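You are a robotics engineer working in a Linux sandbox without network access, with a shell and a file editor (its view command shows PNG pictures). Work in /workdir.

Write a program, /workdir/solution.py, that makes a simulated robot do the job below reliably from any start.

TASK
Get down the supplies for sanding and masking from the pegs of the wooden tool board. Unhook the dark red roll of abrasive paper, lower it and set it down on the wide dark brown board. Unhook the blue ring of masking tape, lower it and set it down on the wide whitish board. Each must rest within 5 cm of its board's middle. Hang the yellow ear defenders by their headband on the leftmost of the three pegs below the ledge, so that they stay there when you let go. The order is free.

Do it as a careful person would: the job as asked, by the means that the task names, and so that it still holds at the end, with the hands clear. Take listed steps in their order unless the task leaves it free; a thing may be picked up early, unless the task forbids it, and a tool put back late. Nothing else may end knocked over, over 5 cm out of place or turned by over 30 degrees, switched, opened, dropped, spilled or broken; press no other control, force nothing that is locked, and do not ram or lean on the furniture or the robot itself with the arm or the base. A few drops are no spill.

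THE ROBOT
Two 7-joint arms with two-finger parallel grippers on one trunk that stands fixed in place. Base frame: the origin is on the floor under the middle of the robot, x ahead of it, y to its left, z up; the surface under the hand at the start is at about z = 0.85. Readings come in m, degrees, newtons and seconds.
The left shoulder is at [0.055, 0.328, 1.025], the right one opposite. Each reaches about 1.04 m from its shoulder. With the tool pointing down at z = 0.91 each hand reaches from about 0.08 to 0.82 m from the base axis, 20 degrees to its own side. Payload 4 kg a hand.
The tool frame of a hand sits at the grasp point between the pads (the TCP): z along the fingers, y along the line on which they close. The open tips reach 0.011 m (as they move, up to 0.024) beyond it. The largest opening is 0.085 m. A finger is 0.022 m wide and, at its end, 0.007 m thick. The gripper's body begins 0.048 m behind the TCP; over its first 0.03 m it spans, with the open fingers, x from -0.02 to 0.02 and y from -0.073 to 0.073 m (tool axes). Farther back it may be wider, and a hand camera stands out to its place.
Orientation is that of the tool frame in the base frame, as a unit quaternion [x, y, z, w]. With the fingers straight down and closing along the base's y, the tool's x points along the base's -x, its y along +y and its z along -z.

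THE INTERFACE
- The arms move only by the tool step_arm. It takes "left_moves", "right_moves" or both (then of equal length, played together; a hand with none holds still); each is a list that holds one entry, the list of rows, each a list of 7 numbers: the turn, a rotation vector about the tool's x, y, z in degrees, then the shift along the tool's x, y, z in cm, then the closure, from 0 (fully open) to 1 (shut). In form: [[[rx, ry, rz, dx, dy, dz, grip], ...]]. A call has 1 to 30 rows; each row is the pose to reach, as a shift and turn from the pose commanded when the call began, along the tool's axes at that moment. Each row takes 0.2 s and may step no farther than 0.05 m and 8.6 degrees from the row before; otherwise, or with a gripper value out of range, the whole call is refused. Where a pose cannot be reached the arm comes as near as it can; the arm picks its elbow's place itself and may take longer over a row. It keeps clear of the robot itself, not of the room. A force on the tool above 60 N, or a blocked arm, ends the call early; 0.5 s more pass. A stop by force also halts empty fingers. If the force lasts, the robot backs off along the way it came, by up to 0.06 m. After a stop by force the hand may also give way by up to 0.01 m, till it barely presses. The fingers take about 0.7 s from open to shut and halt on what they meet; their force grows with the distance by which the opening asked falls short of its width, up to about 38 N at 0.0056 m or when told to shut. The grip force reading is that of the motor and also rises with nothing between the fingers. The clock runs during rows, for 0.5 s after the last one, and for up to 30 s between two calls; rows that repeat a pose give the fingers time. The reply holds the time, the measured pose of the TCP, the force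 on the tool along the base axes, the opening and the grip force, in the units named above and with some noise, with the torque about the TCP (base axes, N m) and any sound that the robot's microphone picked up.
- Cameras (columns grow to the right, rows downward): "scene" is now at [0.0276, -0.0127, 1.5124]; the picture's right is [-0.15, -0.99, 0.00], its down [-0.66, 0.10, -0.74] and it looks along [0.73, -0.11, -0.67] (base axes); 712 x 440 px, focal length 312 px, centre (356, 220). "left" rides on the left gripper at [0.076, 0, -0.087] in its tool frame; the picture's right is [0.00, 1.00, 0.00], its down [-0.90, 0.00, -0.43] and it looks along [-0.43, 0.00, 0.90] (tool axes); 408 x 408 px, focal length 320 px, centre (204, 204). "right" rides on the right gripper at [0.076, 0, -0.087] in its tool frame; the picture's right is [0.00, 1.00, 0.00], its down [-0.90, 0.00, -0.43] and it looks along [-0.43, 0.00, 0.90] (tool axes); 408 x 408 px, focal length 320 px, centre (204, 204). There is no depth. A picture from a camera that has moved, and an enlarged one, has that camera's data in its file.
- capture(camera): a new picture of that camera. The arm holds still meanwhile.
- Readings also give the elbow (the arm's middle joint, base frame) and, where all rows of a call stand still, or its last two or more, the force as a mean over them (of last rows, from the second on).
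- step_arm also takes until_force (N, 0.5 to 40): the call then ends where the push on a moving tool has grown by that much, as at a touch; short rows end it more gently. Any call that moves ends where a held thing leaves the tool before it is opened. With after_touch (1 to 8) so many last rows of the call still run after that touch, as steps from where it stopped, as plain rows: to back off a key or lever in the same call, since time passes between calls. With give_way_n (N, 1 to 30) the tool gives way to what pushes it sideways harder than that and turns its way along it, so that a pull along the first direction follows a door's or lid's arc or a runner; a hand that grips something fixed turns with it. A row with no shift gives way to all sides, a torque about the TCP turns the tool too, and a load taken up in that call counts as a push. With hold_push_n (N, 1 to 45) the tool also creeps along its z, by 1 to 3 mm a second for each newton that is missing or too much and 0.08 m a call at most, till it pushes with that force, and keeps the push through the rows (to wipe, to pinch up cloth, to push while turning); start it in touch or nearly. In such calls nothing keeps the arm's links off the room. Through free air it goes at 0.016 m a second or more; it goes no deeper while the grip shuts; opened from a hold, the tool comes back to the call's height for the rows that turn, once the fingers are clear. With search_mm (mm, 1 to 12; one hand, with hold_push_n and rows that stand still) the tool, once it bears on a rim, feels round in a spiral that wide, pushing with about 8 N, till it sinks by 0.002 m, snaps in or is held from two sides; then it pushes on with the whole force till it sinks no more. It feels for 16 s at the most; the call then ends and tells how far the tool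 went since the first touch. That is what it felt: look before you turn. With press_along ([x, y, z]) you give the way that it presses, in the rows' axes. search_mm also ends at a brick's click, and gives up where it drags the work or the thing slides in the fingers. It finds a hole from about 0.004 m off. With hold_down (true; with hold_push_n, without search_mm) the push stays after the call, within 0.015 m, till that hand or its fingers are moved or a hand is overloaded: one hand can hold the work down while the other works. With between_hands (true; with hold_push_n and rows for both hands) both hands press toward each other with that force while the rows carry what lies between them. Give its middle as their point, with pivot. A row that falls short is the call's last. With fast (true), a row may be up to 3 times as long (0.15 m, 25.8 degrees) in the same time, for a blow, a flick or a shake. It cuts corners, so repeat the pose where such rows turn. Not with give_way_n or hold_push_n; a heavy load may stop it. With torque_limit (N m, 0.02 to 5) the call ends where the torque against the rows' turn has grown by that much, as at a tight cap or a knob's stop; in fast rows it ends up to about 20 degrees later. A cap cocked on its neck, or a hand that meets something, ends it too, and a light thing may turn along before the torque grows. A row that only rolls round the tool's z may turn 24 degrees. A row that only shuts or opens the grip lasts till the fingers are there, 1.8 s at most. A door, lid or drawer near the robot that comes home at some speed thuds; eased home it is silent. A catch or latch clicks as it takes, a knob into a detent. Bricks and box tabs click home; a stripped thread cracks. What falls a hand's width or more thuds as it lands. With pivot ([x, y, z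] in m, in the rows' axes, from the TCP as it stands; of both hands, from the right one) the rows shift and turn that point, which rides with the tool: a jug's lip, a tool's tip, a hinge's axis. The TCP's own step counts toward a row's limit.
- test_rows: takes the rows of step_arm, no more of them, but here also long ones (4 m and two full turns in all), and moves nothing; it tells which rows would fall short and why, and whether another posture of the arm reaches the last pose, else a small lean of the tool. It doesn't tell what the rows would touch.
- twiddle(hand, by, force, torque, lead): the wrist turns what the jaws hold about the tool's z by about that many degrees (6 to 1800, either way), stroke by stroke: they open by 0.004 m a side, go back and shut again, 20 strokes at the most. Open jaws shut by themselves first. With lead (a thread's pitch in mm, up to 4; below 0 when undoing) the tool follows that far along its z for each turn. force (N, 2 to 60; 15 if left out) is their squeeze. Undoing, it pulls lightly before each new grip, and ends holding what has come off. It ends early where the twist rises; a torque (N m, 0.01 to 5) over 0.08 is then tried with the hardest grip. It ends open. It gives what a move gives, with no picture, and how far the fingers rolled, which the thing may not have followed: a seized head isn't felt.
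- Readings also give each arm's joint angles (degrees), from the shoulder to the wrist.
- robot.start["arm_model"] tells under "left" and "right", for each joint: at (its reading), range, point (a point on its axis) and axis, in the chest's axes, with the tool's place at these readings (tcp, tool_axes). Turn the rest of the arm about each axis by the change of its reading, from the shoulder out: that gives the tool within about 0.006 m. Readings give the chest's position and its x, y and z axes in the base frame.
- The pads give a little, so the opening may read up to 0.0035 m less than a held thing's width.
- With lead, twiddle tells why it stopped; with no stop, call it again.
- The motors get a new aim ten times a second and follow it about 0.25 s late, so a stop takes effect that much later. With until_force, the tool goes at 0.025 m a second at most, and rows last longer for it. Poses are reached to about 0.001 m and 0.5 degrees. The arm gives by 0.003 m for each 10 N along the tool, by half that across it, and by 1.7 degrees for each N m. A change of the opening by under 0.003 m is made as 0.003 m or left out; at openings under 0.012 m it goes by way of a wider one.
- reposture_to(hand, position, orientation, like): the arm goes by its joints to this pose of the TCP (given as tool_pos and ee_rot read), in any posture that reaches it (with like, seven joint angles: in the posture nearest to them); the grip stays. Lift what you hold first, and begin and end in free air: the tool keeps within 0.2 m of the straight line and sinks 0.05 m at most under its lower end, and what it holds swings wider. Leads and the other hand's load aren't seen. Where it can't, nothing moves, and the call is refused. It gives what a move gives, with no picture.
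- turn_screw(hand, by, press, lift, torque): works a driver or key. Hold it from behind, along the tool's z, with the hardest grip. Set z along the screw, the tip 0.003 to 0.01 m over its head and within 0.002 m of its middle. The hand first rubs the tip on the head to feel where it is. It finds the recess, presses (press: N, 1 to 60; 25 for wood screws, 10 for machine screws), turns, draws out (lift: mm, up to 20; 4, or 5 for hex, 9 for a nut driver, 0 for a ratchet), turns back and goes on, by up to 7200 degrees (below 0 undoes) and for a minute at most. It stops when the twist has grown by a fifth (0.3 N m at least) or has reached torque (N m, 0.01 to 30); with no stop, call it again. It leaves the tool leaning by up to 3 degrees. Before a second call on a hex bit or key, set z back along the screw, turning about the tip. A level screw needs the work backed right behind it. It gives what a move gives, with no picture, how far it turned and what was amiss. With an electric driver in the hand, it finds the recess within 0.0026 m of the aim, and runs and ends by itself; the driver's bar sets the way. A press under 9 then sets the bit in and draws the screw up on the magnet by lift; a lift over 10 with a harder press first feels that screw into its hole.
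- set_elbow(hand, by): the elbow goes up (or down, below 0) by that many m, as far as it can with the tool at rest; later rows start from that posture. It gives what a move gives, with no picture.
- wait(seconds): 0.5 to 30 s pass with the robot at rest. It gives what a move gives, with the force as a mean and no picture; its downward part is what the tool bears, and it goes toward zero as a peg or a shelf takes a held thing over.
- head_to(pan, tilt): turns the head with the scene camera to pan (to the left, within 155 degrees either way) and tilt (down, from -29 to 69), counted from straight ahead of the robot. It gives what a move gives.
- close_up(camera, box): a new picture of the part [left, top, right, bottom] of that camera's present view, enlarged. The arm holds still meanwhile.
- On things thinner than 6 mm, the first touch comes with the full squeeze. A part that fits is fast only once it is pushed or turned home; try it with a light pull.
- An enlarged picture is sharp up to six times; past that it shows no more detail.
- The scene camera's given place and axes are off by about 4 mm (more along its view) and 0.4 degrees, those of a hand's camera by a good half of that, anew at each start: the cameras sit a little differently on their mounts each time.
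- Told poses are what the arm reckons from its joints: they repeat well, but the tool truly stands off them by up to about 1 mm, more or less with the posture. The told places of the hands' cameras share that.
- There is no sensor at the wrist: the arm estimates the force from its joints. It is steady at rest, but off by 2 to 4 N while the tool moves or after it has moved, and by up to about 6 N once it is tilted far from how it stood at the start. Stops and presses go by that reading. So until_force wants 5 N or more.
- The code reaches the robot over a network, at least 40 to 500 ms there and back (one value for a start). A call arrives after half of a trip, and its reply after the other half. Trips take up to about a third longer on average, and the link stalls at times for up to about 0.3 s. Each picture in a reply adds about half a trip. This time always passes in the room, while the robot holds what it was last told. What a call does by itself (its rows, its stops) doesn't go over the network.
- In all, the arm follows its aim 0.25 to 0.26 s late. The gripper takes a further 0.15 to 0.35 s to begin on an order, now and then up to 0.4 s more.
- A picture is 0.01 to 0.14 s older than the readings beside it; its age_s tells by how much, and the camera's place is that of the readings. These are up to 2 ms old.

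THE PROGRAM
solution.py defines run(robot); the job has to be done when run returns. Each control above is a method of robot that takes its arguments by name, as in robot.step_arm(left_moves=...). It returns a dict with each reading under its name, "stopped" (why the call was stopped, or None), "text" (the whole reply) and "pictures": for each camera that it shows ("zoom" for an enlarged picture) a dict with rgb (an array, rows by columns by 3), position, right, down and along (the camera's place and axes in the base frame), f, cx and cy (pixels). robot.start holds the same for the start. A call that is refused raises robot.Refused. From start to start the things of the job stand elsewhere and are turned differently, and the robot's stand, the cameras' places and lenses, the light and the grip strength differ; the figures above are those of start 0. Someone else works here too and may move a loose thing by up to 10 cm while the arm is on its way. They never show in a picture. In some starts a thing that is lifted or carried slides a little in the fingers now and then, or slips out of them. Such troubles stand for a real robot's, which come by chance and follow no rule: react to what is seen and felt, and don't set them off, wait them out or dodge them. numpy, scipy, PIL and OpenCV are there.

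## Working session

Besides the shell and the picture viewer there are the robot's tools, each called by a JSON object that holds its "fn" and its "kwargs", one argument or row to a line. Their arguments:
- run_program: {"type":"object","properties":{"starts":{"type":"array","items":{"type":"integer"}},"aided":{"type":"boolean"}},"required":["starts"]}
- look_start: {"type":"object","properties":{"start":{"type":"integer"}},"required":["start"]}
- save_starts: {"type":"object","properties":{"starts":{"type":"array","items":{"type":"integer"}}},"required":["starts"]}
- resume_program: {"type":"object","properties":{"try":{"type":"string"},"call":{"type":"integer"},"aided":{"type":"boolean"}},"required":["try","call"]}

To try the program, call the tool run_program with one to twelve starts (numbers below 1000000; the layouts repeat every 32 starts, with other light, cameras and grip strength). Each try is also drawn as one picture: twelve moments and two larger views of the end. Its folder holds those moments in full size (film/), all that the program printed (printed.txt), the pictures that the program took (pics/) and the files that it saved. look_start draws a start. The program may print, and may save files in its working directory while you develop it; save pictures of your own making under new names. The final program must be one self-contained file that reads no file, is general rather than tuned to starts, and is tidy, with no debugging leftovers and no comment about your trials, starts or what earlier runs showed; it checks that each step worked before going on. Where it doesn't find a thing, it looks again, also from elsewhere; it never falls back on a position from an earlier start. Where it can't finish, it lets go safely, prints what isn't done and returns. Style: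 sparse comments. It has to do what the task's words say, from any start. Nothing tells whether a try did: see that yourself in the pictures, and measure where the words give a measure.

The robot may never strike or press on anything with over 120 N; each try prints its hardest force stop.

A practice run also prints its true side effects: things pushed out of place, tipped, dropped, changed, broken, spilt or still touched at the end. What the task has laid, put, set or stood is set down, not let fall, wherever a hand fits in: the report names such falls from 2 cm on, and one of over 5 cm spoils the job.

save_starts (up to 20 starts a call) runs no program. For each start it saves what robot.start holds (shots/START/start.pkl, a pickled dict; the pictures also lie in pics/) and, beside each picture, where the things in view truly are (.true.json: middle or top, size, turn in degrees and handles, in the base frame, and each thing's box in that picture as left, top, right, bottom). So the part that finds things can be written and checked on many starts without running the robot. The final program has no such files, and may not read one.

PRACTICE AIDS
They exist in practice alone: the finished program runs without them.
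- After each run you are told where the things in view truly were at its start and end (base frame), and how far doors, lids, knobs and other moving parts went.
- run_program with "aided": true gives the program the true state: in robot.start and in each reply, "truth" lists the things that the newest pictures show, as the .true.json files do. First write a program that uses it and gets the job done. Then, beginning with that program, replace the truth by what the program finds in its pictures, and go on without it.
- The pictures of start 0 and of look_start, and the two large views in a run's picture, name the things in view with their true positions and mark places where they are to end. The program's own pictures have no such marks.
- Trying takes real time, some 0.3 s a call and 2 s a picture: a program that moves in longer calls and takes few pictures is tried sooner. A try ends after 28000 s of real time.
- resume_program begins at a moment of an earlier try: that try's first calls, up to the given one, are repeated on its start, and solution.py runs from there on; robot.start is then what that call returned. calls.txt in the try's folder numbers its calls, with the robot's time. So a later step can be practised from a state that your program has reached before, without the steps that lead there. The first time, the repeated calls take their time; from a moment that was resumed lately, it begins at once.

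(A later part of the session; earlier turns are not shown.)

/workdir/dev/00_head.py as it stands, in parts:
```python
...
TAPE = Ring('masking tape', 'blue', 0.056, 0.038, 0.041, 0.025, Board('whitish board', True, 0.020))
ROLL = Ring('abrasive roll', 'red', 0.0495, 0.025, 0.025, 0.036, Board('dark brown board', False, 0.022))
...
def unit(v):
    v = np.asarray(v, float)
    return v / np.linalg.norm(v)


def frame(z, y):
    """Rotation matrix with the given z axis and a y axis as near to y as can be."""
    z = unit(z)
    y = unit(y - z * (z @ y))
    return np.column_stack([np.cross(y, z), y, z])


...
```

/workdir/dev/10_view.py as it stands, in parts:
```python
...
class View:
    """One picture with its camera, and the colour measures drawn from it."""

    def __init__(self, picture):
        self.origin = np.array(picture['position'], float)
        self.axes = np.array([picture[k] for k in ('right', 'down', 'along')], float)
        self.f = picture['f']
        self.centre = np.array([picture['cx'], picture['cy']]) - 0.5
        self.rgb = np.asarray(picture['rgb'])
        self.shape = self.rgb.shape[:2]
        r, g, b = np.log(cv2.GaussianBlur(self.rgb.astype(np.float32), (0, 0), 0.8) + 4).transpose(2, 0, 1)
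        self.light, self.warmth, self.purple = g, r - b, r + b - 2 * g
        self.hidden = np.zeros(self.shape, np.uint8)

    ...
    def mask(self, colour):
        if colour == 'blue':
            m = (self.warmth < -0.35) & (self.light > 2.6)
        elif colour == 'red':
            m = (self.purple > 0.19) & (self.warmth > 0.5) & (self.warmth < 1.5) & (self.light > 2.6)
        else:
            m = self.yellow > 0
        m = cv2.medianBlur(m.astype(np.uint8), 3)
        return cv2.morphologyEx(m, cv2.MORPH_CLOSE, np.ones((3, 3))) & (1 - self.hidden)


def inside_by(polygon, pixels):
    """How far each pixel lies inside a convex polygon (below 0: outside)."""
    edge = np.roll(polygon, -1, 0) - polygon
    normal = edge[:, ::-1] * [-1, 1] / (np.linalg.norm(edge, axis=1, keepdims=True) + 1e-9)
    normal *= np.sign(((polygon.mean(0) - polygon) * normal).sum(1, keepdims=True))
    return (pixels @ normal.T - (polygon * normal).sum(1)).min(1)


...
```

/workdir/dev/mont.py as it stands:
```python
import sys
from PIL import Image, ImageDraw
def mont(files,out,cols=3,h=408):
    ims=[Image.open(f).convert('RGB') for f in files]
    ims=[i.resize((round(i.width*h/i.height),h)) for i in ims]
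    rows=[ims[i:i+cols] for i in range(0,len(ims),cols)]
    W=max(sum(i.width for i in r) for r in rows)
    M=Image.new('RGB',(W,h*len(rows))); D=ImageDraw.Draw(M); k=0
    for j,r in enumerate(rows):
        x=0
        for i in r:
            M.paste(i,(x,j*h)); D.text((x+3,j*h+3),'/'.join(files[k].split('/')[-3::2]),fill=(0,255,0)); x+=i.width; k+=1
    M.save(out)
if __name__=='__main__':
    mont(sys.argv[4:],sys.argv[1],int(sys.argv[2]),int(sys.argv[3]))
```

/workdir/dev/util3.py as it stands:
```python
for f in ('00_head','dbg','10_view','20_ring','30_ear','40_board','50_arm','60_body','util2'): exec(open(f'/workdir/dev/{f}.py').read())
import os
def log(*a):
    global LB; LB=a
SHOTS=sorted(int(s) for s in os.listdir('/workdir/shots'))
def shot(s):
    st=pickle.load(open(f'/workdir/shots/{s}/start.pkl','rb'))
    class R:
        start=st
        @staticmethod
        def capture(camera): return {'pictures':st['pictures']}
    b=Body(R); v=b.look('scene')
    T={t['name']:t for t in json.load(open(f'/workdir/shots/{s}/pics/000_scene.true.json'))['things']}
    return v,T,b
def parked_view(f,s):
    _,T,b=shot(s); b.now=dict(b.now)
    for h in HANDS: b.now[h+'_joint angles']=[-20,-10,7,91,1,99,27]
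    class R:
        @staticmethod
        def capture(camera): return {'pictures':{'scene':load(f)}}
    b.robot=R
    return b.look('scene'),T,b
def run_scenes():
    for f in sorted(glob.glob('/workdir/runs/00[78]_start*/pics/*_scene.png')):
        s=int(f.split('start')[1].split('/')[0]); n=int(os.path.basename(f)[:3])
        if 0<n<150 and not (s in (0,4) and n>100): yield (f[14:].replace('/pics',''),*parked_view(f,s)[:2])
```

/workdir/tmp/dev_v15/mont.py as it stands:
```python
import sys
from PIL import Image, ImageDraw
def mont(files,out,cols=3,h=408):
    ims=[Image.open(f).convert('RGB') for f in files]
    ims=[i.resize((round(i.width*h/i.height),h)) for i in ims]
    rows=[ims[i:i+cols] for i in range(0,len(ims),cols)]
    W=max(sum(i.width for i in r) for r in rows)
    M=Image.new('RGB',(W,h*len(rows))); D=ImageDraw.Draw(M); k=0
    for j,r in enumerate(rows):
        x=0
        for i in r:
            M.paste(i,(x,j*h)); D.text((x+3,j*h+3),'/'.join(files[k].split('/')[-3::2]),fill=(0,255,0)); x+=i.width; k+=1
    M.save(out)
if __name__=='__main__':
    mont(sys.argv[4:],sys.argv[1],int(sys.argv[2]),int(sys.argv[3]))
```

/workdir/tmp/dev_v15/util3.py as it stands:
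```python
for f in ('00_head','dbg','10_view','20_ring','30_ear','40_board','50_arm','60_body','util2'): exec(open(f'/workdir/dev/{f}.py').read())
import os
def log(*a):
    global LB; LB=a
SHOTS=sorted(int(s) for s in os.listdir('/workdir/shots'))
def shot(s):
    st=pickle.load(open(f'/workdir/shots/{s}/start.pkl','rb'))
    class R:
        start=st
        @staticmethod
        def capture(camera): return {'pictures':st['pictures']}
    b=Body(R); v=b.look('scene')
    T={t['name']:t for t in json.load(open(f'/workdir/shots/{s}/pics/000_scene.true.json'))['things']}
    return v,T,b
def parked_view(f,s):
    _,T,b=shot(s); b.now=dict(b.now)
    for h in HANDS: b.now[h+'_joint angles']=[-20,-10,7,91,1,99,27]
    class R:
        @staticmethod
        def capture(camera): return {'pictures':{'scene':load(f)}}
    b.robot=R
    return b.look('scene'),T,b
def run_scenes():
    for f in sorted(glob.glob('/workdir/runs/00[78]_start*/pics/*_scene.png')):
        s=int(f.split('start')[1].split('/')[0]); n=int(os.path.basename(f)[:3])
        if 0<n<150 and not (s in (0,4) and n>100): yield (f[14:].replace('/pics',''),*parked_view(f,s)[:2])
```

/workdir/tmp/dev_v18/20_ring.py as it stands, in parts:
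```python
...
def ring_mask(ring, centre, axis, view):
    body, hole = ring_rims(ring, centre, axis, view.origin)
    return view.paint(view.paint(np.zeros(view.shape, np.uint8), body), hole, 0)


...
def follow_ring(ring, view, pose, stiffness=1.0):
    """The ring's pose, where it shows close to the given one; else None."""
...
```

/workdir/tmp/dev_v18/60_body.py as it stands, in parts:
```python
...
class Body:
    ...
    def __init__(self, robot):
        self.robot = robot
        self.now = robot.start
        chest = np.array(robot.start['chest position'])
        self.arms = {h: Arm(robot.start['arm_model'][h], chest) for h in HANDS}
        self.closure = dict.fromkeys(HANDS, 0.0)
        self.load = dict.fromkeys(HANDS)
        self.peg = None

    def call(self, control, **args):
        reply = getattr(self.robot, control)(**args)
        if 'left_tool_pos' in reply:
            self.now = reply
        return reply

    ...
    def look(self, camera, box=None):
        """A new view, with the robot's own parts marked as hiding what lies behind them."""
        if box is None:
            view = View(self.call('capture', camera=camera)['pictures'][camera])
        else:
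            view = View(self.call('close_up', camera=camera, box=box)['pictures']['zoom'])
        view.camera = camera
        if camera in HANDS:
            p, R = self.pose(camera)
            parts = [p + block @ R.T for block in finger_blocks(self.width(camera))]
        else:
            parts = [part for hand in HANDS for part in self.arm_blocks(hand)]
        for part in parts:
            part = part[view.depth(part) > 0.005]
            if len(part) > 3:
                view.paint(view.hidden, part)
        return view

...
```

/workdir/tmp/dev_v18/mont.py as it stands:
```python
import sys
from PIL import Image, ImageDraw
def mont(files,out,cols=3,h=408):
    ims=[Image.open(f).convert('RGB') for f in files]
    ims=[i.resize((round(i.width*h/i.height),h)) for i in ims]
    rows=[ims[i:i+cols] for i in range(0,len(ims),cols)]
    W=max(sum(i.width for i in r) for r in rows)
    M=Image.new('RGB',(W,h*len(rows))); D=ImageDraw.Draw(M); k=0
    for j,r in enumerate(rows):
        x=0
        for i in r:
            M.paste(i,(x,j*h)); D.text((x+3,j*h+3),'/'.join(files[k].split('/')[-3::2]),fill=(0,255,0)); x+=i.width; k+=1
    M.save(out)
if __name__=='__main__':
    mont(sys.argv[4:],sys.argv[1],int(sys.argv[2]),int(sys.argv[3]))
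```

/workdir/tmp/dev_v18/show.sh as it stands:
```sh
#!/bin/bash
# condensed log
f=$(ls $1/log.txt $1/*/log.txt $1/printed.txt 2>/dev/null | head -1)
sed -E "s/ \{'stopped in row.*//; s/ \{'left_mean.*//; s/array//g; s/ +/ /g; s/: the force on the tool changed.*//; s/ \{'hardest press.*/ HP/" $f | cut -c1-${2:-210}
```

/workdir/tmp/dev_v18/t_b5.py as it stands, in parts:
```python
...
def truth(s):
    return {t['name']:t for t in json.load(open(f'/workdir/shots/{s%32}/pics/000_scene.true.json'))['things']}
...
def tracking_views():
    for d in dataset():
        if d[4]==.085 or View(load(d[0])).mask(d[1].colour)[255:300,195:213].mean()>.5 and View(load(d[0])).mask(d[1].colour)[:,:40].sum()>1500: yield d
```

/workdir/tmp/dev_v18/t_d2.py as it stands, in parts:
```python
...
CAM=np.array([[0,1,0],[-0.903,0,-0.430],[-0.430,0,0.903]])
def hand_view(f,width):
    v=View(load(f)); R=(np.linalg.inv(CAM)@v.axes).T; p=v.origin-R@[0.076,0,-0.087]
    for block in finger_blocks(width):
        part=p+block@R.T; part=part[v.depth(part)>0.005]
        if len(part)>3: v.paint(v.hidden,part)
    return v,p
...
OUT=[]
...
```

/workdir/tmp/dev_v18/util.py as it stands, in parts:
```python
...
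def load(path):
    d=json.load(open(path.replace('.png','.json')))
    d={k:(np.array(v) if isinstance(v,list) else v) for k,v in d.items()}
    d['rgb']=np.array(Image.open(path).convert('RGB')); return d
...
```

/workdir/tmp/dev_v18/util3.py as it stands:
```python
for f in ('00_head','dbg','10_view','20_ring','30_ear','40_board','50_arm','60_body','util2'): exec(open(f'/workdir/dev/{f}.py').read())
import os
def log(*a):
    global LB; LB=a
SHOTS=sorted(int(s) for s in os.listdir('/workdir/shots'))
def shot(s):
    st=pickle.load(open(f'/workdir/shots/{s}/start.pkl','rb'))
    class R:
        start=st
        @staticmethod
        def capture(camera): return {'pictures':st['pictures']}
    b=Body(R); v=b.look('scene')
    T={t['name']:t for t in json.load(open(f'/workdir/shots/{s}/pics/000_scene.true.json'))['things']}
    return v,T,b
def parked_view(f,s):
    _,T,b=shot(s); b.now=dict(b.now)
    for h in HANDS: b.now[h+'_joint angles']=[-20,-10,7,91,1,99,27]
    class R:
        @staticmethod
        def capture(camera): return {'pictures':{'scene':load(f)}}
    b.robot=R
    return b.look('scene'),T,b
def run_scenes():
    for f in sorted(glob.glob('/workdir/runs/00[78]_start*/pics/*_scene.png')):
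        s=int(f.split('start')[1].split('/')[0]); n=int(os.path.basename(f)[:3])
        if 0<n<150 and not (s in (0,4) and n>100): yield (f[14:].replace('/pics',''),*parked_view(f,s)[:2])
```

```bash
cd /workdir; cat > dev/t_m1.py <<'EOF'
exec(open('/workdir/dev/t_d2.py').read().split("if __name__")[0])
from PIL import Image
out=[]
for f in sys.argv[3:]:
    v,_=hand_view(f,0.085)
    m=v.mask(sys.argv[2])
    im=v.rgb.copy(); o=im.copy(); o[m>0]=(0,255,0)
    out.append(np.vstack([im,o]))
Image.fromarray(np.hstack(out)).save(sys.argv[1])
EOF
python3 dev/t_m1.py tmp/m.png red runs/022_start99/pics/049_right.png runs/022_start99/pics/059_right.png runs/022_start99/pics/074_right.png
```

```text
(no output)
```

View /workdir/tmp/m.png

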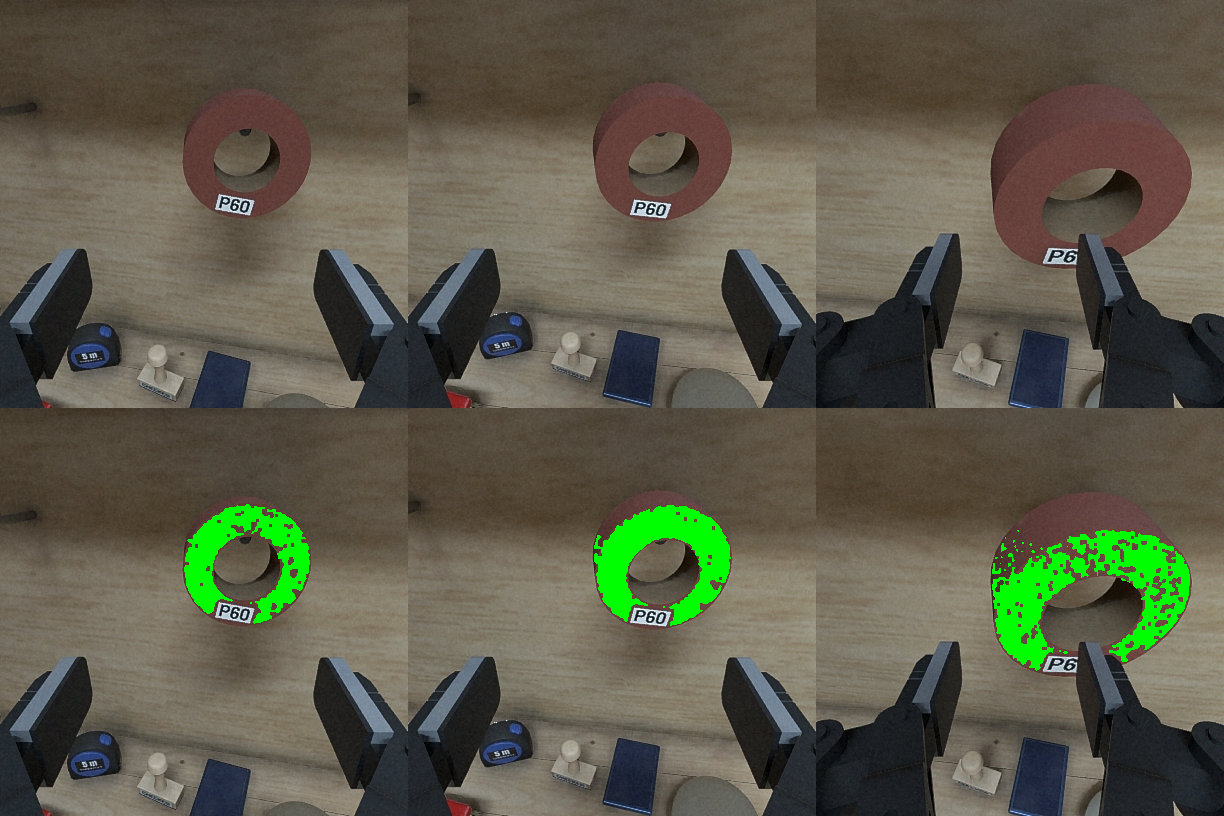

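```bash
cd /workdir; cat > dev/t_m2.py <<'EOF'
exec(open('/workdir/dev/t_d2.py').read().split("if __name__")[0])
f='runs/022_start99/pics/074_right.png'
v,_=hand_view(f,0.047)
for name,(x,y) in dict(face=(330,190),top=(280,105),left=(190,160),wood=(100,200),woodtop=(200,40),core=(280,205)).items():
    s=np.s_[y-6:y+6,x-6:x+6]
    print(name,v.rgb[s].mean((0,1)).round(),'light %.2f warmth %.2f±%.2f purple %.2f±%.2f'%(v.light[s].mean(),v.warmth[s].mean(),v.warmth[s].std(),v.purple[s].mean(),v.purple[s].std()))
EOF
python3 dev/t_m2.py; ls runs | tr '\n' ' '; cat shots/0/pics/000_scene.true.json | python3 -c "
import json,sys
for t in json.load(sys.stdin)['things']: print(t)"
```

```text
face [100.  64.  58.] light 4.19 warmth 0.53±0.07 purple 0.33±0.09
top [101.  69.  67.] light 4.29 warmth 0.39±0.01 purple 0.33±0.02
left [81. 52. 48.] light 4.02 warmth 0.49±0.02 purple 0.35±0.02
wood [139. 132. 115.] light 4.91 warmth 0.18±0.01 purple -0.09±0.01
woodtop [86. 76. 63.] light 4.39 warmth 0.30±0.02 purple -0.08±0.02
core [80. 75. 64.] light 4.36 warmth 0.22±0.02 purple -0.08±0.02
003_start0 004_start0 005_start0 006_start0 007_start0 007_start1 007_start2 008_start0 008_start3 008_start4 008_start5 008_start6 008_start7 008_start8 008_start9 009_start0 010_start0 011_start3 015_start10 015_start11 015_start12 015_start13 015_start14 015_start15 015_start16 015_start17 015_start18 015_start19 015_start4 015_start6 016_start0 016_start1 016_start10 016_start18 016_start2 016_start3 016_start5 016_start7 016_start8 016_start9 017_start32 017_start33 017_start36 017_start42 017_start44 017_start45 018_start34 018_start37 018_start38 018_start45 018_start47 018_start51 019_start45 020_start33 020_start34 020_start37 020_start45 021_start64 021_start65 021_start66 021_start67 021_start68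 021_start69 021_start70 021_start71 021_start72 021_start73 021_start74 021_start75 022_start100 022_start114 022_start76 022_start77 022_start78 022_start79 022_start80 022_start81 022_start82 022_start83 022_start96 022_start99 {'name': 'abrasive roll', 'centre': [0.92, -0.25, 1.207], 'size': [0.1, 0.1, 0.036], 'yaw': -78.0, 'tilt': 87, 'foot_top_z': [1.147, 1.268], 'box': [372, 61, 409, 101]}
{'name': 'walnut board', 'centre': [0.491, -0.449, 0.861], 'size': [0.24, 0.11, 0.022], 'yaw': 93.0, 'tilt': 0, 'foot_top_z': [0.85, 0.872], 'box': [441, 243, 543, 295]}
{'name': 'masking tape', 'centre': [0.922, 0.0, 1.194], 'size': [0.112, 0.112, 0.025], 'yaw': -103.0, 'tilt': 83, 'foot_top_z': [1.13, 1.259], 'box': [281, 69, 323, 114]}
{'name': 'ash board', 'centre': [0.521, -0.177, 0.86], 'size': [0.24, 0.11, 0.02], 'yaw': -86.0, 'tilt': 0, 'foot_top_z': [0.85, 0.87], 'box': [341, 247, 442, 300]}
{'name': 'ear defenders', 'centre': [0.316, 0.128, 0.891], 'size': [0.126, 0.191, 0.082], 'yaw': -11.0, 'tilt': 0, 'foot_top_z': [0.85, 0.932], 'handles': [[0.334, 0.216, 0.867]], 'box': [217, 329, 315, 403]}
{'name': 'left peg', 'top': [0.96, 0.0, 1.229], 'size': [0.01, 0.076], 'yaw': -90.0}
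{'name': 'walnut offcut', 'centre': [0.33, 0.32, 0.862], 'size': [0.09, 0.04, 0.025], 'yaw': -90.0, 'tilt': 0, 'foot_top_z': [0.85, 0.875], 'box': [139, 362, 197, 395]}
{'name': 'walnut block', 'centre': [0.43, 0.38, 0.867], 'size': [0.11, 0.06, 0.035], 'yaw': -96.0, 'tilt': 0, 'foot_top_z': [0.85, 0.885], 'box': [116, 317, 185, 353]}
{'name': 'drill guard', 'centre': [0.602, 0.502, 1.189], 'handles': [[0.584, 0.459, 1.2]], 'moves': 'turns', 'axis': [0.0, 0.0, -1.0], 'pivot': [0.635, 0.558, 1.24], 'now': 0.0, 'shut_open': [0.0, 100.0], 'box': [18, 138, 88, 204]}
{'name': 'ash offcut', 'centre': [0.265, 0.29, 0.862], 'size': [0.07, 0.04, 0.025], 'yaw': -60.0, 'tilt': 0, 'foot_top_z': [0.85, 0.875], 'box': [151, 388, 201, 437]}
{'name': 'drill chuck', 'centre': [0.65, 0.5, 1.192], 'moves': 'turns', 'axis': [0.0, 0.0, -1.0], 'pivot': [0.65, 0.5, 1.2], 'now': 0.0, 'shut_open': [0.0, 360.0], 'box': [30, 141, 78, 196]}
{'name': 'ash block', 'centre': [0.45, 0.52, 0.867], 'size': [0.11, 0.06, 0.035], 'yaw': -82.0, 'tilt': 0, 'foot_top_z': [0.85, 0.885], 'box': [48, 313, 123, 359]}
{'name': 'left dowel', 'centre': [0.57, 0.2, 0.898], 'moves': 'slides', 'axis': [0.0, 0.0, -1.0], 'now': 0.0, 'shut_open': [0.0, 0.014], 'box': [237, 260, 243, 269]}
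{'name': 'drill quill', 'centre': [0.65, 0.5, 1.284], 'moves': 'slides', 'axis': [0.0, 0.0, -1.0], 'now': -0.0, 'shut_open': [0.0, 0.06], 'box': [11, 122, 50, 147]}
{'name': 'dowelled rail', 'centre': [0.57, 0.13, 0.87], 'size': [0.24, 0.055, 0.04], 'yaw': -90.0, 'tilt': 0, 'foot_top_z': [0.85, 0.89], 'box': [220, 252, 318, 289]}
{'name': 'drill feed lever', 'centre': [0.674, 0.422, 1.376], 'handles': [[0.65, 0.405, 1.465]], 'moves': 'turns', 'axis': [0.0, -1.0, 0.0], 'pivot': [0.69, 0.44, 1.315], 'now': -0.0, 'shut_open': [0.0, 100.0], 'box': [1, 0, 73, 97]}
```

```bash
cd /workdir; cat > dev/t_m3.py <<'EOF'
exec(open('/workdir/dev/t_b5.py').read())
def wood(v):
    w=(v.hidden==0)&(v.warmth>0.05)&(np.abs(v.purple)<0.2)&(v.light>4)
    return np.median(v.light[w]),np.median(v.warmth[w]),np.median(v.purple[w])
def tool(f):
    d=json.load(open(f[:-4]+'.json')); R=(np.linalg.inv(CAM)@np.array([d[k] for k in('right','down','along')])).T
    return np.array(d['position'])-R@[0.076,0,-0.087],R
def hanging_views(ring,pattern='runs/0[12]*_start*'):
    for run in sorted(glob.glob(pattern)):
        if int(run[5:8])<15: continue
        s=int(run.split('start')[1]); T=truth(s); c=np.array(T[ring.name]['centre']); fs=[]
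        for f in sorted(glob.glob(run+'/pics/*_[lr]*t.png')):
            p,R=tool(f)
            if R[0,2]>.75 and .72<p[0]<.89 and abs(p[1]-c[1])<.085 and 1.17<p[2]<1.29: fs.append(f)
            elif fs: break
        if fs: yield run,s,c,fs[:3]
if __name__=='__main__':
  rows=[]
  for run,s,c,fs in hanging_views(ROLL):
    f=fs[0]; v,_=hand_view(f,.085); cam='left' if 'left' in f else 'right'
    m=cv2.erode(ring_mask(ROLL,c,unit([1,0,-.1]),v),np.ones((11,11)))&(1-v.hidden)&(v.purple>0.1); m=m>0
    v0,_=hand_view(f'{run}/pics/000_{cam}.png',.085)
    rows.append((run[5:],cam,*np.percentile(v.warmth[m],[2,50,98]),*np.percentile(v.purple[m],[2,50,98]),np.median(v.light[m]),*wood(v),*wood(v0)))
  for r in sorted(rows,key=lambda r:r[3]): print('%-13s %-5s W %.2f %.2f %.2f  P %.2f %.2f %.2f L %.2f | wood L %.2f W %.2f P %.2f | start L %.2f W %.2f P %.2f'%r)
EOF
python3 dev/t_m3.py
```

```text
022_start99   right W 0.43 0.51 0.55  P 0.28 0.36 0.42 L 4.17 | wood L 4.58 W 0.25 P -0.08 | start L 4.93 W 0.13 P -0.05
016_start10   right W 0.44 0.56 0.59  P 0.26 0.38 0.41 L 4.16 | wood L 4.60 W 0.26 P -0.07 | start L 5.11 W 0.20 P -0.06
015_start10   right W 0.44 0.56 0.59  P 0.27 0.37 0.41 L 4.16 | wood L 4.61 W 0.26 P -0.07 | start L 5.11 W 0.20 P -0.06
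021_start66   right W 0.50 0.60 0.63  P 0.25 0.37 0.40 L 4.41 | wood L 4.86 W 0.31 P -0.07 | start L 5.19 W 0.24 P -0.05
022_start82   right W 0.54 0.61 0.63  P 0.36 0.40 0.43 L 4.42 | wood L 4.89 W 0.32 P -0.06 | start L 5.13 W 0.21 P -0.02
022_start96   right W 0.52 0.63 0.65  P 0.18 0.35 0.38 L 4.14 | wood L 4.59 W 0.34 P -0.10 | start L 4.94 W 0.23 P -0.06
018_start51   right W 0.49 0.64 0.67  P 0.23 0.32 0.37 L 4.24 | wood L 4.63 W 0.35 P -0.11 | start L 4.95 W 0.30 P -0.10
015_start17   right W 0.50 0.65 0.68  P 0.31 0.37 0.41 L 4.44 | wood L 4.86 W 0.38 P -0.07 | start L 5.23 W 0.22 P -0.03
015_start16   right W 0.50 0.65 0.67  P 0.26 0.42 0.44 L 4.29 | wood L 4.78 W 0.34 P -0.03 | start L 5.01 W 0.33 P -0.02
022_start80   right W 0.49 0.65 0.69  P 0.27 0.38 0.43 L 4.20 | wood L 4.62 W 0.36 P -0.07 | start L 5.08 W 0.28 P -0.04
021_start74   right W 0.48 0.66 0.67  P 0.33 0.40 0.43 L 4.23 | wood L 4.69 W 0.39 P -0.05 | start L 5.08 W 0.25 P -0.02
022_start76   right W 0.49 0.66 0.70  P 0.32 0.41 0.47 L 4.22 | wood L 4.63 W 0.37 P -0.03 | start L 5.05 W 0.31 P -0.01
017_start44   right W 0.57 0.67 0.71  P 0.26 0.37 0.43 L 4.10 | wood L 4.54 W 0.36 P -0.08 | start L 4.97 W 0.32 P -0.06
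022_start79   right W 0.50 0.68 0.70  P 0.31 0.37 0.41 L 3.94 | wood L 4.42 W 0.40 P -0.09 | start L 4.94 W 0.24 P -0.04
021_start64   right W 0.54 0.68 0.70  P 0.25 0.39 0.42 L 4.32 | wood L 4.75 W 0.38 P -0.06 | start L 5.03 W 0.29 P -0.03
016_start9    right W 0.52 0.69 0.73  P 0.30 0.39 0.45 L 4.18 | wood L 4.62 W 0.42 P -0.05 | start L 5.09 W 0.27 P -0.02
016_start7    right W 0.54 0.69 0.73  P 0.17 0.38 0.43 L 4.30 | wood L 4.71 W 0.43 P -0.06 | start L 5.12 W 0.30 P -0.02
021_start71   right W 0.51 0.69 0.73  P 0.23 0.35 0.41 L 4.10 | wood L 4.49 W 0.44 P -0.09 | start L 4.91 W 0.29 P -0.05
016_start1    right W 0.57 0.70 0.72  P 0.28 0.37 0.40 L 4.12 | wood L 4.56 W 0.40 P -0.08 | start L 4.89 W 0.34 P -0.06
022_start81   right W 0.59 0.70 0.72  P 0.18 0.37 0.40 L 4.47 | wood L 4.87 W 0.41 P -0.08 | start L 5.14 W 0.30 P -0.04
021_start72   right W 0.62 0.70 0.71  P 0.25 0.40 0.43 L 4.37 | wood L 4.78 W 0.43 P -0.05 | start L 5.05 W 0.27 P -0.02
015_start13   right W 0.52 0.70 0.74  P 0.21 0.34 0.40 L 4.22 | wood L 4.65 W 0.44 P -0.09 | start L 4.85 W 0.31 P -0.06
021_start75   right W 0.54 0.70 0.72  P 0.30 0.41 0.44 L 4.27 | wood L 4.71 W 0.41 P -0.04 | start L 4.95 W 0.32 P -0.01
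015_start15   right W 0.57 0.71 0.75  P 0.22 0.42 0.47 L 4.17 | wood L 4.62 W 0.44 P -0.02 | start L 5.07 W 0.31 P 0.00
015_start4    right W 0.62 0.71 0.74  P 0.32 0.37 0.40 L 4.34 | wood L 4.79 W 0.42 P -0.08 | start L 5.09 W 0.31 P -0.05
018_start45   right W 0.54 0.72 0.77  P 0.24 0.38 0.44 L 4.17 | wood L 4.57 W 0.43 P -0.06 | start L 4.91 W 0.37 P -0.05
021_start73   right W 0.59 0.72 0.74  P 0.27 0.37 0.39 L 4.37 | wood L 4.83 W 0.42 P -0.08 | start L 5.11 W 0.34 P -0.05
020_start45   right W 0.54 0.72 0.77  P 0.24 0.38 0.44 L 4.16 | wood L 4.59 W 0.42 P -0.06 | start L 4.91 W 0.37 P -0.05
015_start19   right W 0.56 0.73 0.76  P 0.21 0.37 0.41 L 4.32 | wood L 4.79 W 0.43 P -0.08 | start L 5.07 W 0.36 P -0.07
022_start100  right W 0.58 0.73 0.76  P 0.29 0.35 0.38 L 4.32 | wood L 4.70 W 0.45 P -0.10 | start L 4.89 W 0.33 P -0.07
017_start45   right W 0.55 0.73 0.78  P 0.26 0.38 0.44 L 4.07 | wood L 4.51 W 0.43 P -0.06 | start L 4.91 W 0.37 P -0.05
015_start6    right W 0.56 0.73 0.75  P 0.27 0.34 0.38 L 4.50 | wood L 4.85 W 0.47 P -0.11 | start L 5.21 W 0.29 P -0.06
016_start5    right W 0.60 0.73 0.74  P 0.26 0.36 0.39 L 4.42 | wood L 4.84 W 0.44 P -0.09 | start L 5.05 W 0.32 P -0.05
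021_start65   right W 0.57 0.73 0.75  P 0.31 0.37 0.40 L 4.06 | wood L 4.48 W 0.45 P -0.08 | start L 4.85 W 0.34 P -0.05
016_start0    right W 0.64 0.73 0.76  P 0.24 0.39 0.42 L 4.22 | wood L 4.62 W 0.46 P -0.06 | start L 4.93 W 0.33 P -0.03
021_start68   right W 0.69 0.74 0.76  P 0.30 0.35 0.38 L 4.40 | wood L 4.85 W 0.46 P -0.09 | start L 5.08 W 0.33 P -0.06
017_start33   right W 0.60 0.74 0.76  P 0.25 0.39 0.42 L 4.25 | wood L 4.64 W 0.46 P -0.05 | start L 5.10 W 0.36 P -0.03
017_start42   right W 0.64 0.74 0.77  P 0.26 0.39 0.43 L 4.31 | wood L 4.76 W 0.46 P -0.06 | start L 5.05 W 0.34 P -0.03
018_start37   right W 0.62 0.74 0.77  P 0.26 0.38 0.41 L 4.59 | wood L 5.02 W 0.45 P -0.06 | start L 5.21 W 0.35 P -0.04
020_start33   right W 0.60 0.75 0.77  P 0.25 0.39 0.43 L 4.17 | wood L 4.57 W 0.47 P -0.05 | start L 5.10 W 0.36 P -0.03
020_start37   right W 0.62 0.75 0.77  P 0.26 0.39 0.42 L 4.51 | wood L 4.92 W 0.45 P -0.06 | start L 5.21 W 0.35 P -0.04
022_start114  right W 0.65 0.75 0.77  P 0.32 0.38 0.40 L 4.28 | wood L 4.70 W 0.47 P -0.08 | start L 4.98 W 0.36 P -0.04
017_start32   right W 0.70 0.75 0.78  P 0.29 0.37 0.43 L 4.29 | wood L 4.71 W 0.45 P -0.07 | start L 5.06 W 0.39 P -0.06
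015_start14   right W 0.59 0.75 0.79  P 0.20 0.39 0.44 L 4.23 | wood L 4.65 W 0.47 P -0.05 | start L 4.99 W 0.38 P -0.02
022_start77   right W 0.67 0.75 0.77  P 0.26 0.37 0.40 L 4.21 | wood L 4.68 W 0.47 P -0.07 | start L 4.95 W 0.38 P -0.05
015_start12   right W 0.66 0.76 0.78  P 0.29 0.39 0.42 L 4.14 | wood L 4.62 W 0.47 P -0.06 | start L 4.92 W 0.36 P -0.03
016_start8    right W 0.66 0.76 0.79  P 0.22 0.34 0.38 L 4.29 | wood L 4.70 W 0.45 P -0.10 | start L 5.12 W 0.38 P -0.09
022_start78   right W 0.71 0.76 0.78  P 0.33 0.39 0.42 L 4.14 | wood L 4.59 W 0.47 P -0.06 | start L 4.99 W 0.39 P -0.05
015_start11   right W 0.66 0.77 0.80  P 0.28 0.38 0.42 L 4.26 | wood L 4.70 W 0.46 P -0.05 | start L 5.01 W 0.43 P -0.05
018_start47   right W 0.66 0.77 0.81  P 0.33 0.41 0.47 L 4.12 | wood L 4.59 W 0.48 P -0.03 | start L 4.91 W 0.40 P -0.03
016_start2    right W 0.70 0.77 0.80  P 0.24 0.36 0.38 L 4.18 | wood L 4.59 W 0.51 P -0.08 | start L 5.07 W 0.38 P -0.06
018_start38   right W 0.65 0.79 0.82  P 0.32 0.40 0.43 L 4.18 | wood L 4.61 W 0.48 P -0.05 | start L 5.00 W 0.42 P -0.03
021_start67   right W 0.68 0.79 0.82  P 0.32 0.40 0.44 L 4.16 | wood L 4.59 W 0.49 P -0.04 | start L 4.96 W 0.44 P -0.04
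021_start69   right W 0.71 0.79 0.81  P 0.34 0.40 0.43 L 4.26 | wood L 4.71 W 0.50 P -0.06 | start L 4.95 W 0.38 P -0.03
016_start3    right W 0.67 0.79 0.81  P 0.31 0.37 0.39 L 4.21 | wood L 4.60 W 0.52 P -0.07 | start L 5.04 W 0.40 P -0.06
017_start36   right W 0.71 0.80 0.81  P 0.29 0.41 0.43 L 4.44 | wood L 4.88 W 0.48 P -0.04 | start L 5.10 W 0.43 P -0.02
015_start18   right W 0.69 0.81 0.84  P 0.30 0.41 0.45 L 4.28 | wood L 4.73 W 0.53 P -0.04 | start L 4.95 W 0.39 P -0.00
021_start70   right W 0.70 0.81 0.84  P 0.27 0.34 0.38 L 4.30 | wood L 4.71 W 0.51 P -0.10 | start L 5.03 W 0.43 P -0.09
016_start18   right W 0.69 0.81 0.85  P 0.31 0.41 0.45 L 4.20 | wood L 4.66 W 0.53 P -0.04 | start L 4.95 W 0.39 P -0.00
022_start83   right W 0.82 0.89 0.91  P 0.33 0.39 0.42 L 4.15 | wood L 4.59 W 0.60 P -0.05 | start L 4.98 W 0.51 P -0.03
018_start34   right W 0.88 0.94 0.98  P 0.32 0.39 0.42 L 4.18 | wood L 4.62 W 0.63 P -0.05 | start L 5.03 W 0.57 P -0.05
020_start34   right W 0.87 0.95 0.98  P 0.30 0.39 0.43 L 4.18 | wood L 4.63 W 0.63 P -0.05 | start L 5.03 W 0.57 P -0.05
```

```bash
cd /workdir; cat > dev/t_m4.py <<'EOF'
exec(open('/workdir/dev/t_m3.py').read().split("if __name__=='__main__':\n  rows")[0])
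def cast(pic):
    v=View(pic); lit=v.light>np.median(v.light)
    return np.median(v.warmth[lit]),np.median(v.purple[lit]),np.median(v.light[lit])
import collections
C=collections.defaultdict(list)
for s in SHOTS:
    st=pickle.load(open(f'/workdir/shots/{s}/start.pkl','rb'))
    for cam,p in st['pictures'].items(): C[cam].append(cast(p))
    v,T,b=shot(s)
    for ring,sel in ((ROLL,v.purple>.15),(TAPE,v.warmth<-.2)):
        m=cv2.erode(ring_mask(ring,np.array(T[ring.name]['centre']),unit([1,0,-.1]),v),np.ones((3,3)))&(1-v.hidden)&sel; m=m>0
        if m.sum()>100: C[ring.name].append((np.median(v.warmth[m]),np.median(v.purple[m]),np.median(v.light[m]),*(np.array([np.median(v.warmth[m]),np.median(v.purple[m]),np.median(v.light[m])])-C['scene'][-1])))
np.set_printoptions(precision=3,suppress=True)
for k,a in C.items():
    a=np.array(a); print(k,len(a),'\n mean',a.mean(0),'\n std ',a.std(0),'\n min ',a.min(0),'\n max ',a.max(0))
for ring,sel in ((ROLL,lambda v:v.purple>.1),(TAPE,lambda v:v.warmth<-.1)):
  rows=[]
  for run,s,c,fs in hanging_views(ring):
    f=fs[0]; v,_=hand_view(f,.085); cam='left' if 'left' in f else 'right'
    m=cv2.erode(ring_mask(ring,c,unit([1,0,-.1]),v),np.ones((9,9)))&(1-v.hidden)&sel(v); m=m>0
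    k=cast(load(f'{run}/pics/000_{cam}.png'))
    a=np.array([np.median(v.warmth[m]),np.median(v.purple[m]),np.median(v.light[m])])
    rows.append((*a,*(a-k)))
  a=np.array(rows); print(ring.name,'hand',len(a),'\n mean',a.mean(0),'\n std ',a.std(0),'\n min ',a.min(0),'\n max ',a.max(0))
EOF
python3 dev/t_m4.py; python3 dev/mont.py tmp/m.png 4 250 shots/99/pics/000_{left,right}.png shots/10/pics/000_{left,right}.png shots/34/pics/000_{left,right}.png shots/17/pics/000_{left,right}.png
```

```text
scene 80 
 mean [ 0.325 -0.041  5.072] 
 std  [0.066 0.026 0.102] 
 min  [ 0.13  -0.094  4.818] 
 max  [0.471 0.077 5.277]
right 80 
 mean [ 0.312 -0.045  5.13 ] 
 std  [0.078 0.021 0.085] 
 min  [ 0.093 -0.102  4.929] 
 max  [0.55  0.004 5.358]
left 80 
 mean [ 0.316 -0.051  5.13 ] 
 std  [0.064 0.026 0.091] 
 min  [ 0.039 -0.12   4.875] 
 max  [0.485 0.007 5.354]
abrasive roll 80 
 mean [ 0.726  0.364  4.166  0.401  0.404 -0.905] 
 std  [0.065 0.027 0.128 0.024 0.012 0.06 ] 
 min  [ 0.534  0.311  3.777  0.347  0.375 -1.101] 
 max  [ 0.89   0.48   4.414  0.461  0.435 -0.775]
masking tape 80 
 mean [-0.867  0.184  4.185 -1.192  0.225 -0.887] 
 std  [0.084 0.035 0.131 0.062 0.022 0.058] 
 min  [-1.015  0.116  3.773 -1.296  0.173 -1.095] 
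 max  [-0.645  0.313  4.446 -1.038  0.274 -0.758]
abrasive roll hand 62 
 mean [ 0.723  0.379  4.251  0.406  0.421 -0.883] 
 std  [0.078 0.02  0.122 0.026 0.011 0.092] 
 min  [ 0.512  0.323  3.944  0.348  0.404 -1.051] 
 max  [ 0.946  0.418  4.594  0.458  0.445 -0.702]Traceback (most recent call last):
  File "/workdir/dev/t_m4.py", line 22, in <module>
    k=cast(load(f'{run}/pics/000_{cam}.png'))
           ~~~~^^^^^^^^^^^^^^^^^^^^^^^^^^^^^
  File "/workdir/dev/util.py", line 4, in load
    d=json.load(open(path.replace('.png','.json')))
                ~~~~^^^^^^^^^^^^^^^^^^^^^^^^^^^^^^
FileNotFoundError: [Errno 2] No such file or directory: 'runs/019_start45/pics/000_left.json'
```

View /workdir/tmp/m.png

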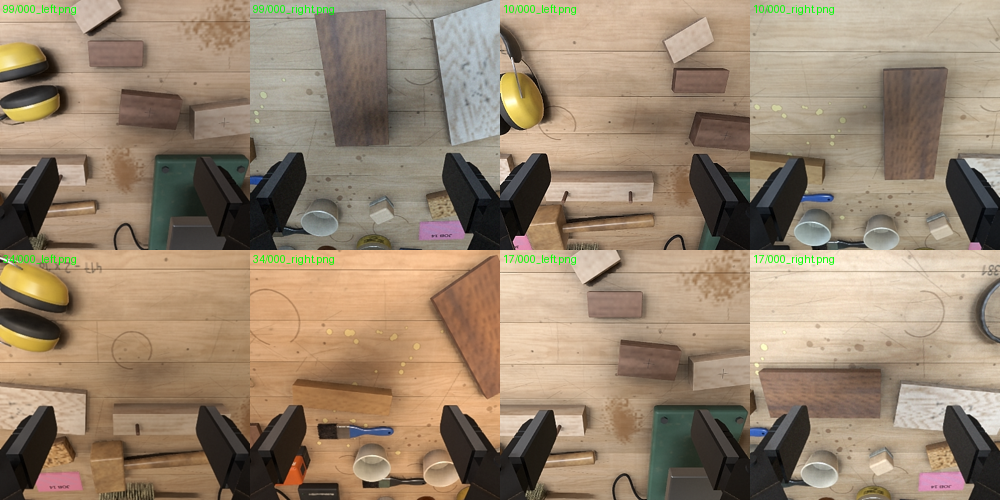

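```bash
cd /workdir; cp -r dev tmp/dev_v19; python3 - <<'EOF'
import re
p='dev/10_view.py'; s=open(p).read()
s=s.replace("def __init__(self, picture):","def __init__(self, picture, cast=(0, 0)):")
s=s.replace("self.light, self.warmth, self.purple = g, r - b, r + b - 2 * g","self.light, self.warmth, self.purple = g, r - b - cast[0], r + b - 2 * g - cast[1]")
s=s.replace("(self.warmth > 0.5) & (self.warmth < 1.5)","(self.warmth > 0.42) & (self.warmth < 1.5)")
s=s.replace('''def inside_by(polygon''','''def colour_cast(picture):
    """A camera's white balance: how much too warm and too purple it shows the lit part of the bench."""
    view = View(picture)
    lit = view.light > np.median(view.light)
    return np.median(view.warmth[lit]) - 0.32, np.median(view.purple[lit]) + 0.045


def inside_by(polygon''')
open(p,'w').write(s)
p='dev/60_body.py'; s=open(p).read()
s=s.replace("""        self.closure = dict""","""        self.casts = {camera: colour_cast(picture) for camera, picture in robot.start['pictures'].items()}
        self.closure = dict""")
s=s.replace("""            view = View(self.call('capture', camera=camera)['pictures'][camera])
        else:
            view = View(self.call('close_up', camera=camera, box=box)['pictures']['zoom'])
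""","""            picture = self.call('capture', camera=camera)['pictures'][camera]
        else:
            picture = self.call('close_up', camera=camera, box=box)['pictures']['zoom']
        view = View(picture, self.casts[camera])
""")
open(p,'w').write(s)
p='dev/t_d2.py'; s=open(p).read()
s=s.replace("""def hand_view(f,width):
    v=View(load(f));""","""import functools
@functools.lru_cache(None)
def cast_of(s,cam):
    return colour_cast(load(f'/workdir/shots/{s}/pics/000_{cam}.png')) if not os.environ.get('RAW') else (0,0)
def run_cast(f):
    return cast_of(int(f.split('start')[1].split('/')[0]),'left' if 'left' in f else 'right' if 'right' in f else 'scene')
def hand_view(f,width):
    v=View(load(f),run_cast(f));""")
open(p,'w').write(s)
EOF
cat dev/t_b7.py dev/t_b8.py dev/t_d1.py; cat dev/stats.sh
python3 dev/t_m1.py tmp/m.png red runs/022_start99/pics/049_right.png runs/022_start99/pics/059_right.png runs/022_start99/pics/074_right.png
```

```text
exec(open('/workdir/dev/t_b5.py').read())
from multiprocessing import Pool
cv2.setNumThreads(1)
def hand(d):
    f,r,c,L,w=d; v,p=hand_view(f,w); o=[]
    for off in ([0,0,0],[.07,.07,0]):
        find_board(r.board,[v],(c+off,L)); b=OUT[-1][2]; o+=[b[0],np.linalg.norm(b[1]-c)]
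    return f[5:].replace('/pics',''),r.board.name,w,o
def scene(s):
    T=truth(s); v=shot(s)[0]; R=[]
    for r,k in ((TAPE,'ash board'),(ROLL,'walnut board')):
        t=time.process_time(); find_board(r.board,[v]); b=OUT[-1][2]; R.append((s,k,round(time.process_time()-t,1),[b[0],np.linalg.norm(b[1][:2]-T[k]['centre'][:2])]))
    return R
for R in (Pool(2).map(hand,list(tracking_views())),sum(Pool(2).map(scene,SHOTS),[])):
    m=np.array([r[3] for r in R]); print(len(R),np.percentile(m,[0,5,50,95,100],axis=0).round(3))
    for i in sorted(set(np.argsort(m[:,0])[:8])|set(np.nonzero((m[:,1::2]>.02).any(1))[0])): print('   ',*R[i][:3],m[i].round(3))
exec(open('/workdir/dev/t_b5.py').read())
from multiprocessing import Pool
cv2.setNumThreads(1)
def scene(f):
    s=int(f.split('start')[1].split('/')[0]); v,T,_=parked_view(f,s%32); R=[]
    for r,k in ((TAPE,'ash board'),(ROLL,'walnut board')):
        find_board(r.board,[v]); b=OUT[-1][2]; R.append((f[5:].replace('/pics',''),k,'',[b[0],np.linalg.norm(b[1][:2]-T[k]['centre'][:2])]))
    return R
F=[]
for run in sorted(glob.glob('runs/01[5-8]_start*')):
    fs=sorted(glob.glob(run+'/pics/*_scene.png')); F+=[fs[1],fs[-1]]
R=sum(Pool(2).map(scene,F),[])
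m=np.array([r[3] for r in R]); print(len(R),np.percentile(m,[0,5,50,95,100],axis=0).round(3))
for i in sorted(set(np.argsort(m[:,0])[:12])|set(np.nonzero((m[:,1::2]>.02).any(1))[0])): print('   ',*R[i][:3],m[i].round(3))
exec(open('/workdir/dev/util3.py').read())
import time, multiprocessing as mp
def one(s):
    global LB
    v,T,b=shot(s); t=T.get('ear defenders')
    t0=time.time(); LB=None; pose=find_defenders(v); dt=time.time()-t0; pos=LB
    err=None
    if pose is not None:
        P=pose[0]+DEFENDER_POINTS@pose[1].T; c=pose[0]+pose[1]@[0,-0.039,0]
        err=np.linalg.norm(c[:2]-t['centre'][:2])
    v,T,b=shot(s); l,tp,r,bt=t['box']; v.hidden[max(tp-3,0):bt+3,max(l-3,0):r+3]=1
    LB=None; neg=find_defenders(v)
    return s,err,dt,pos and pos[4:],neg is not None,LB and (LB[1],LB[4:])
cv2.setNumThreads(1)
with mp.Pool(min(8,os.cpu_count())) as P:
    for r in P.imap(one,SHOTS):
        s,err,dt,pos,neg,n=r
        print(s,None if err is None else round(err,3),round(dt,1),pos and (pos[0],np.round(pos[1]).tolist(),round(pos[2])),'| FALSE' if neg else '|',n and (np.round(n[0],2).tolist(),n[1][0],np.round(n[1][1]).tolist(),round(n[1][2])))
#!/bin/bash
# margins in a batch
for r in runs/$1_start*; do f=$r/log.txt
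echo $(basename $r) B: $(grep '^board' $f | sed -E 's/^[^(]*\(([0-9.-]+),.*/\1/' | cut -c1-4) R: $(grep '^follow' $f | sed -E 's/.*\] ([0-9.]+) from.*/\1/' | sort -n | head -1) T: $(grep '^tip' $f | sed -E 's/.*\] ([0-9.]+) was.*/\1/' | cut -c1-4) H: $(grep '^held' $f | awk '{print $NF}' | sort -n | head -1) P: $(grep '^on_peg' $f | sed -E 's/on_peg \[ *([-0-9.]+) .*\] ([0-9.]+) .*/\1:\2/')
done
```

View /workdir/tmp/m.png

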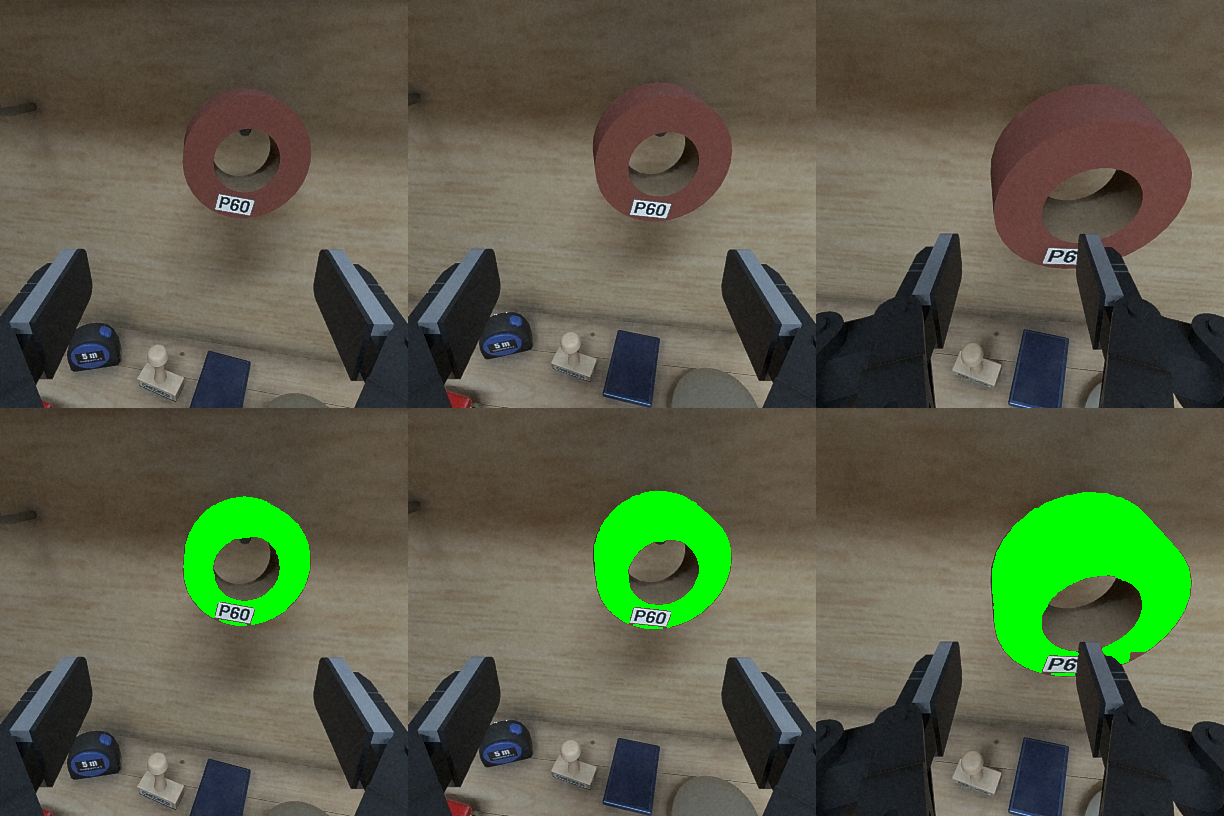

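```bash
cd /workdir; nproc; sed -i 's/parked_view(f,s%32)/parked_view(f,s)/' dev/t_b8.py; sed -i "s/if d\[4\]==.085 or View(load(d\[0\])).mask(d\[1\].colour)\[255:300,195:213\].mean()>.5 and View(load(d\[0\]))/if d[4]==.085 or View(load(d[0]),run_cast(d[0])).mask(d[1].colour)[255:300,195:213].mean()>.5 and View(load(d[0]),run_cast(d[0]))/" dev/t_b5.py
cat > dev/t_m5.py <<'EOF'
exec(open('/workdir/dev/t_m3.py').read().split("if __name__=='__main__':\n  rows")[0])
for ring in (ROLL,TAPE):
    R=[]
    for run,s,c,fs in hanging_views(ring):
        if '019' in run: continue
        for k,f in enumerate(fs):
            v,_=hand_view(f,.085 if k==0 else .047 if ring is ROLL else .039); OUT.clear()
            follow_ring(ring,v,(c,frame(unit([1,0,-.1]),Y)))
            if OUT: R.append((f[5:],OUT[-1][4],np.linalg.norm(OUT[-1][2]-c)))
    m=np.array([r[1:] for r in R]); print(ring.name,len(R),np.percentile(m,[0,5,50,95,100],axis=0).round(3).T)
    for i in np.argsort(m[:,0])[:4]: print('   ',R[i])
EOF
python3 dev/t_m5.py; time python3 dev/t_b7.py
```

```text
2
abrasive roll 174 [[0.87  0.88  0.935 0.98  0.98 ]
 [0.001 0.001 0.003 0.006 0.008]]
    ('018_start51/pics/050_right.png', 0.87, 0.005315389813747583)
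    ('015_start13/pics/048_right.png', 0.88, 0.0034401801133527054)
    ('016_start9/pics/048_right.png', 0.88, 0.005105184611729988)
    ('016_start5/pics/048_right.png', 0.88, 0.003863418158491608)
masking tape 169 [[0.89  0.92  0.95  0.97  0.97 ]
 [0.001 0.001 0.003 0.007 0.009]]
    ('021_start71/pics/017_left.png', 0.89, 0.002006014213203004)
    ('015_start16/pics/017_left.png', 0.9, 0.00394761909534792)
    ('015_start14/pics/014_left.png', 0.92, 0.005159472472241056)
    ('015_start13/pics/012_left.png', 0.92, 0.007157722461951383)
284 [[0.253 0.003 0.247 0.   ]
 [0.622 0.003 0.562 0.   ]
 [1.042 0.003 0.983 0.004]
 [1.416 0.006 1.356 0.006]
 [1.458 0.106 1.393 0.105]]
    015_start19/066_right.png dark brown board 0.027 [0.493 0.006 0.456 0.006]
    017_start33/036_left.png whitish board 0.02 [0.253 0.053 0.301 0.063]
    017_start44/056_left.png whitish board 0.02 [0.503 0.003 0.443 0.   ]
    017_start45/038_left.png whitish board 0.02 [0.306 0.003 0.247 0.   ]
    018_start34/073_right.png dark brown board 0.027 [0.485 0.006 0.417 0.004]
    018_start51/070_right.png dark brown board 0.027 [0.415 0.003 0.352 0.004]
    020_start33/029_left.png whitish board 0.02 [0.466 0.106 0.486 0.105]
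    020_start34/068_right.png dark brown board 0.027 [0.478 0.003 0.418 0.004]
160 [[0.3   0.001]
 [0.765 0.002]
 [1.721 0.007]
 [1.806 0.017]
 [1.82  0.811]]
    0 walnut board 1.4 [0.713 0.006]
    4 walnut board 1.4 [1.526 0.02 ]
    8 walnut board 1.4 [0.409 0.766]
    40 walnut board 1.3 [0.705 0.004]
    72 walnut board 1.3 [0.684 0.004]
    81 walnut board 1.3 [1.561 0.022]
    82 walnut board 1.3 [0.402 0.739]
    96 walnut board 1.3 [0.712 0.009]
    100 walnut board 1.4 [0.3   0.811]
    114 walnut board 1.3 [0.459 0.008]
real	4m22.888s
user	8m29.421s
sys	0m2.670s
```

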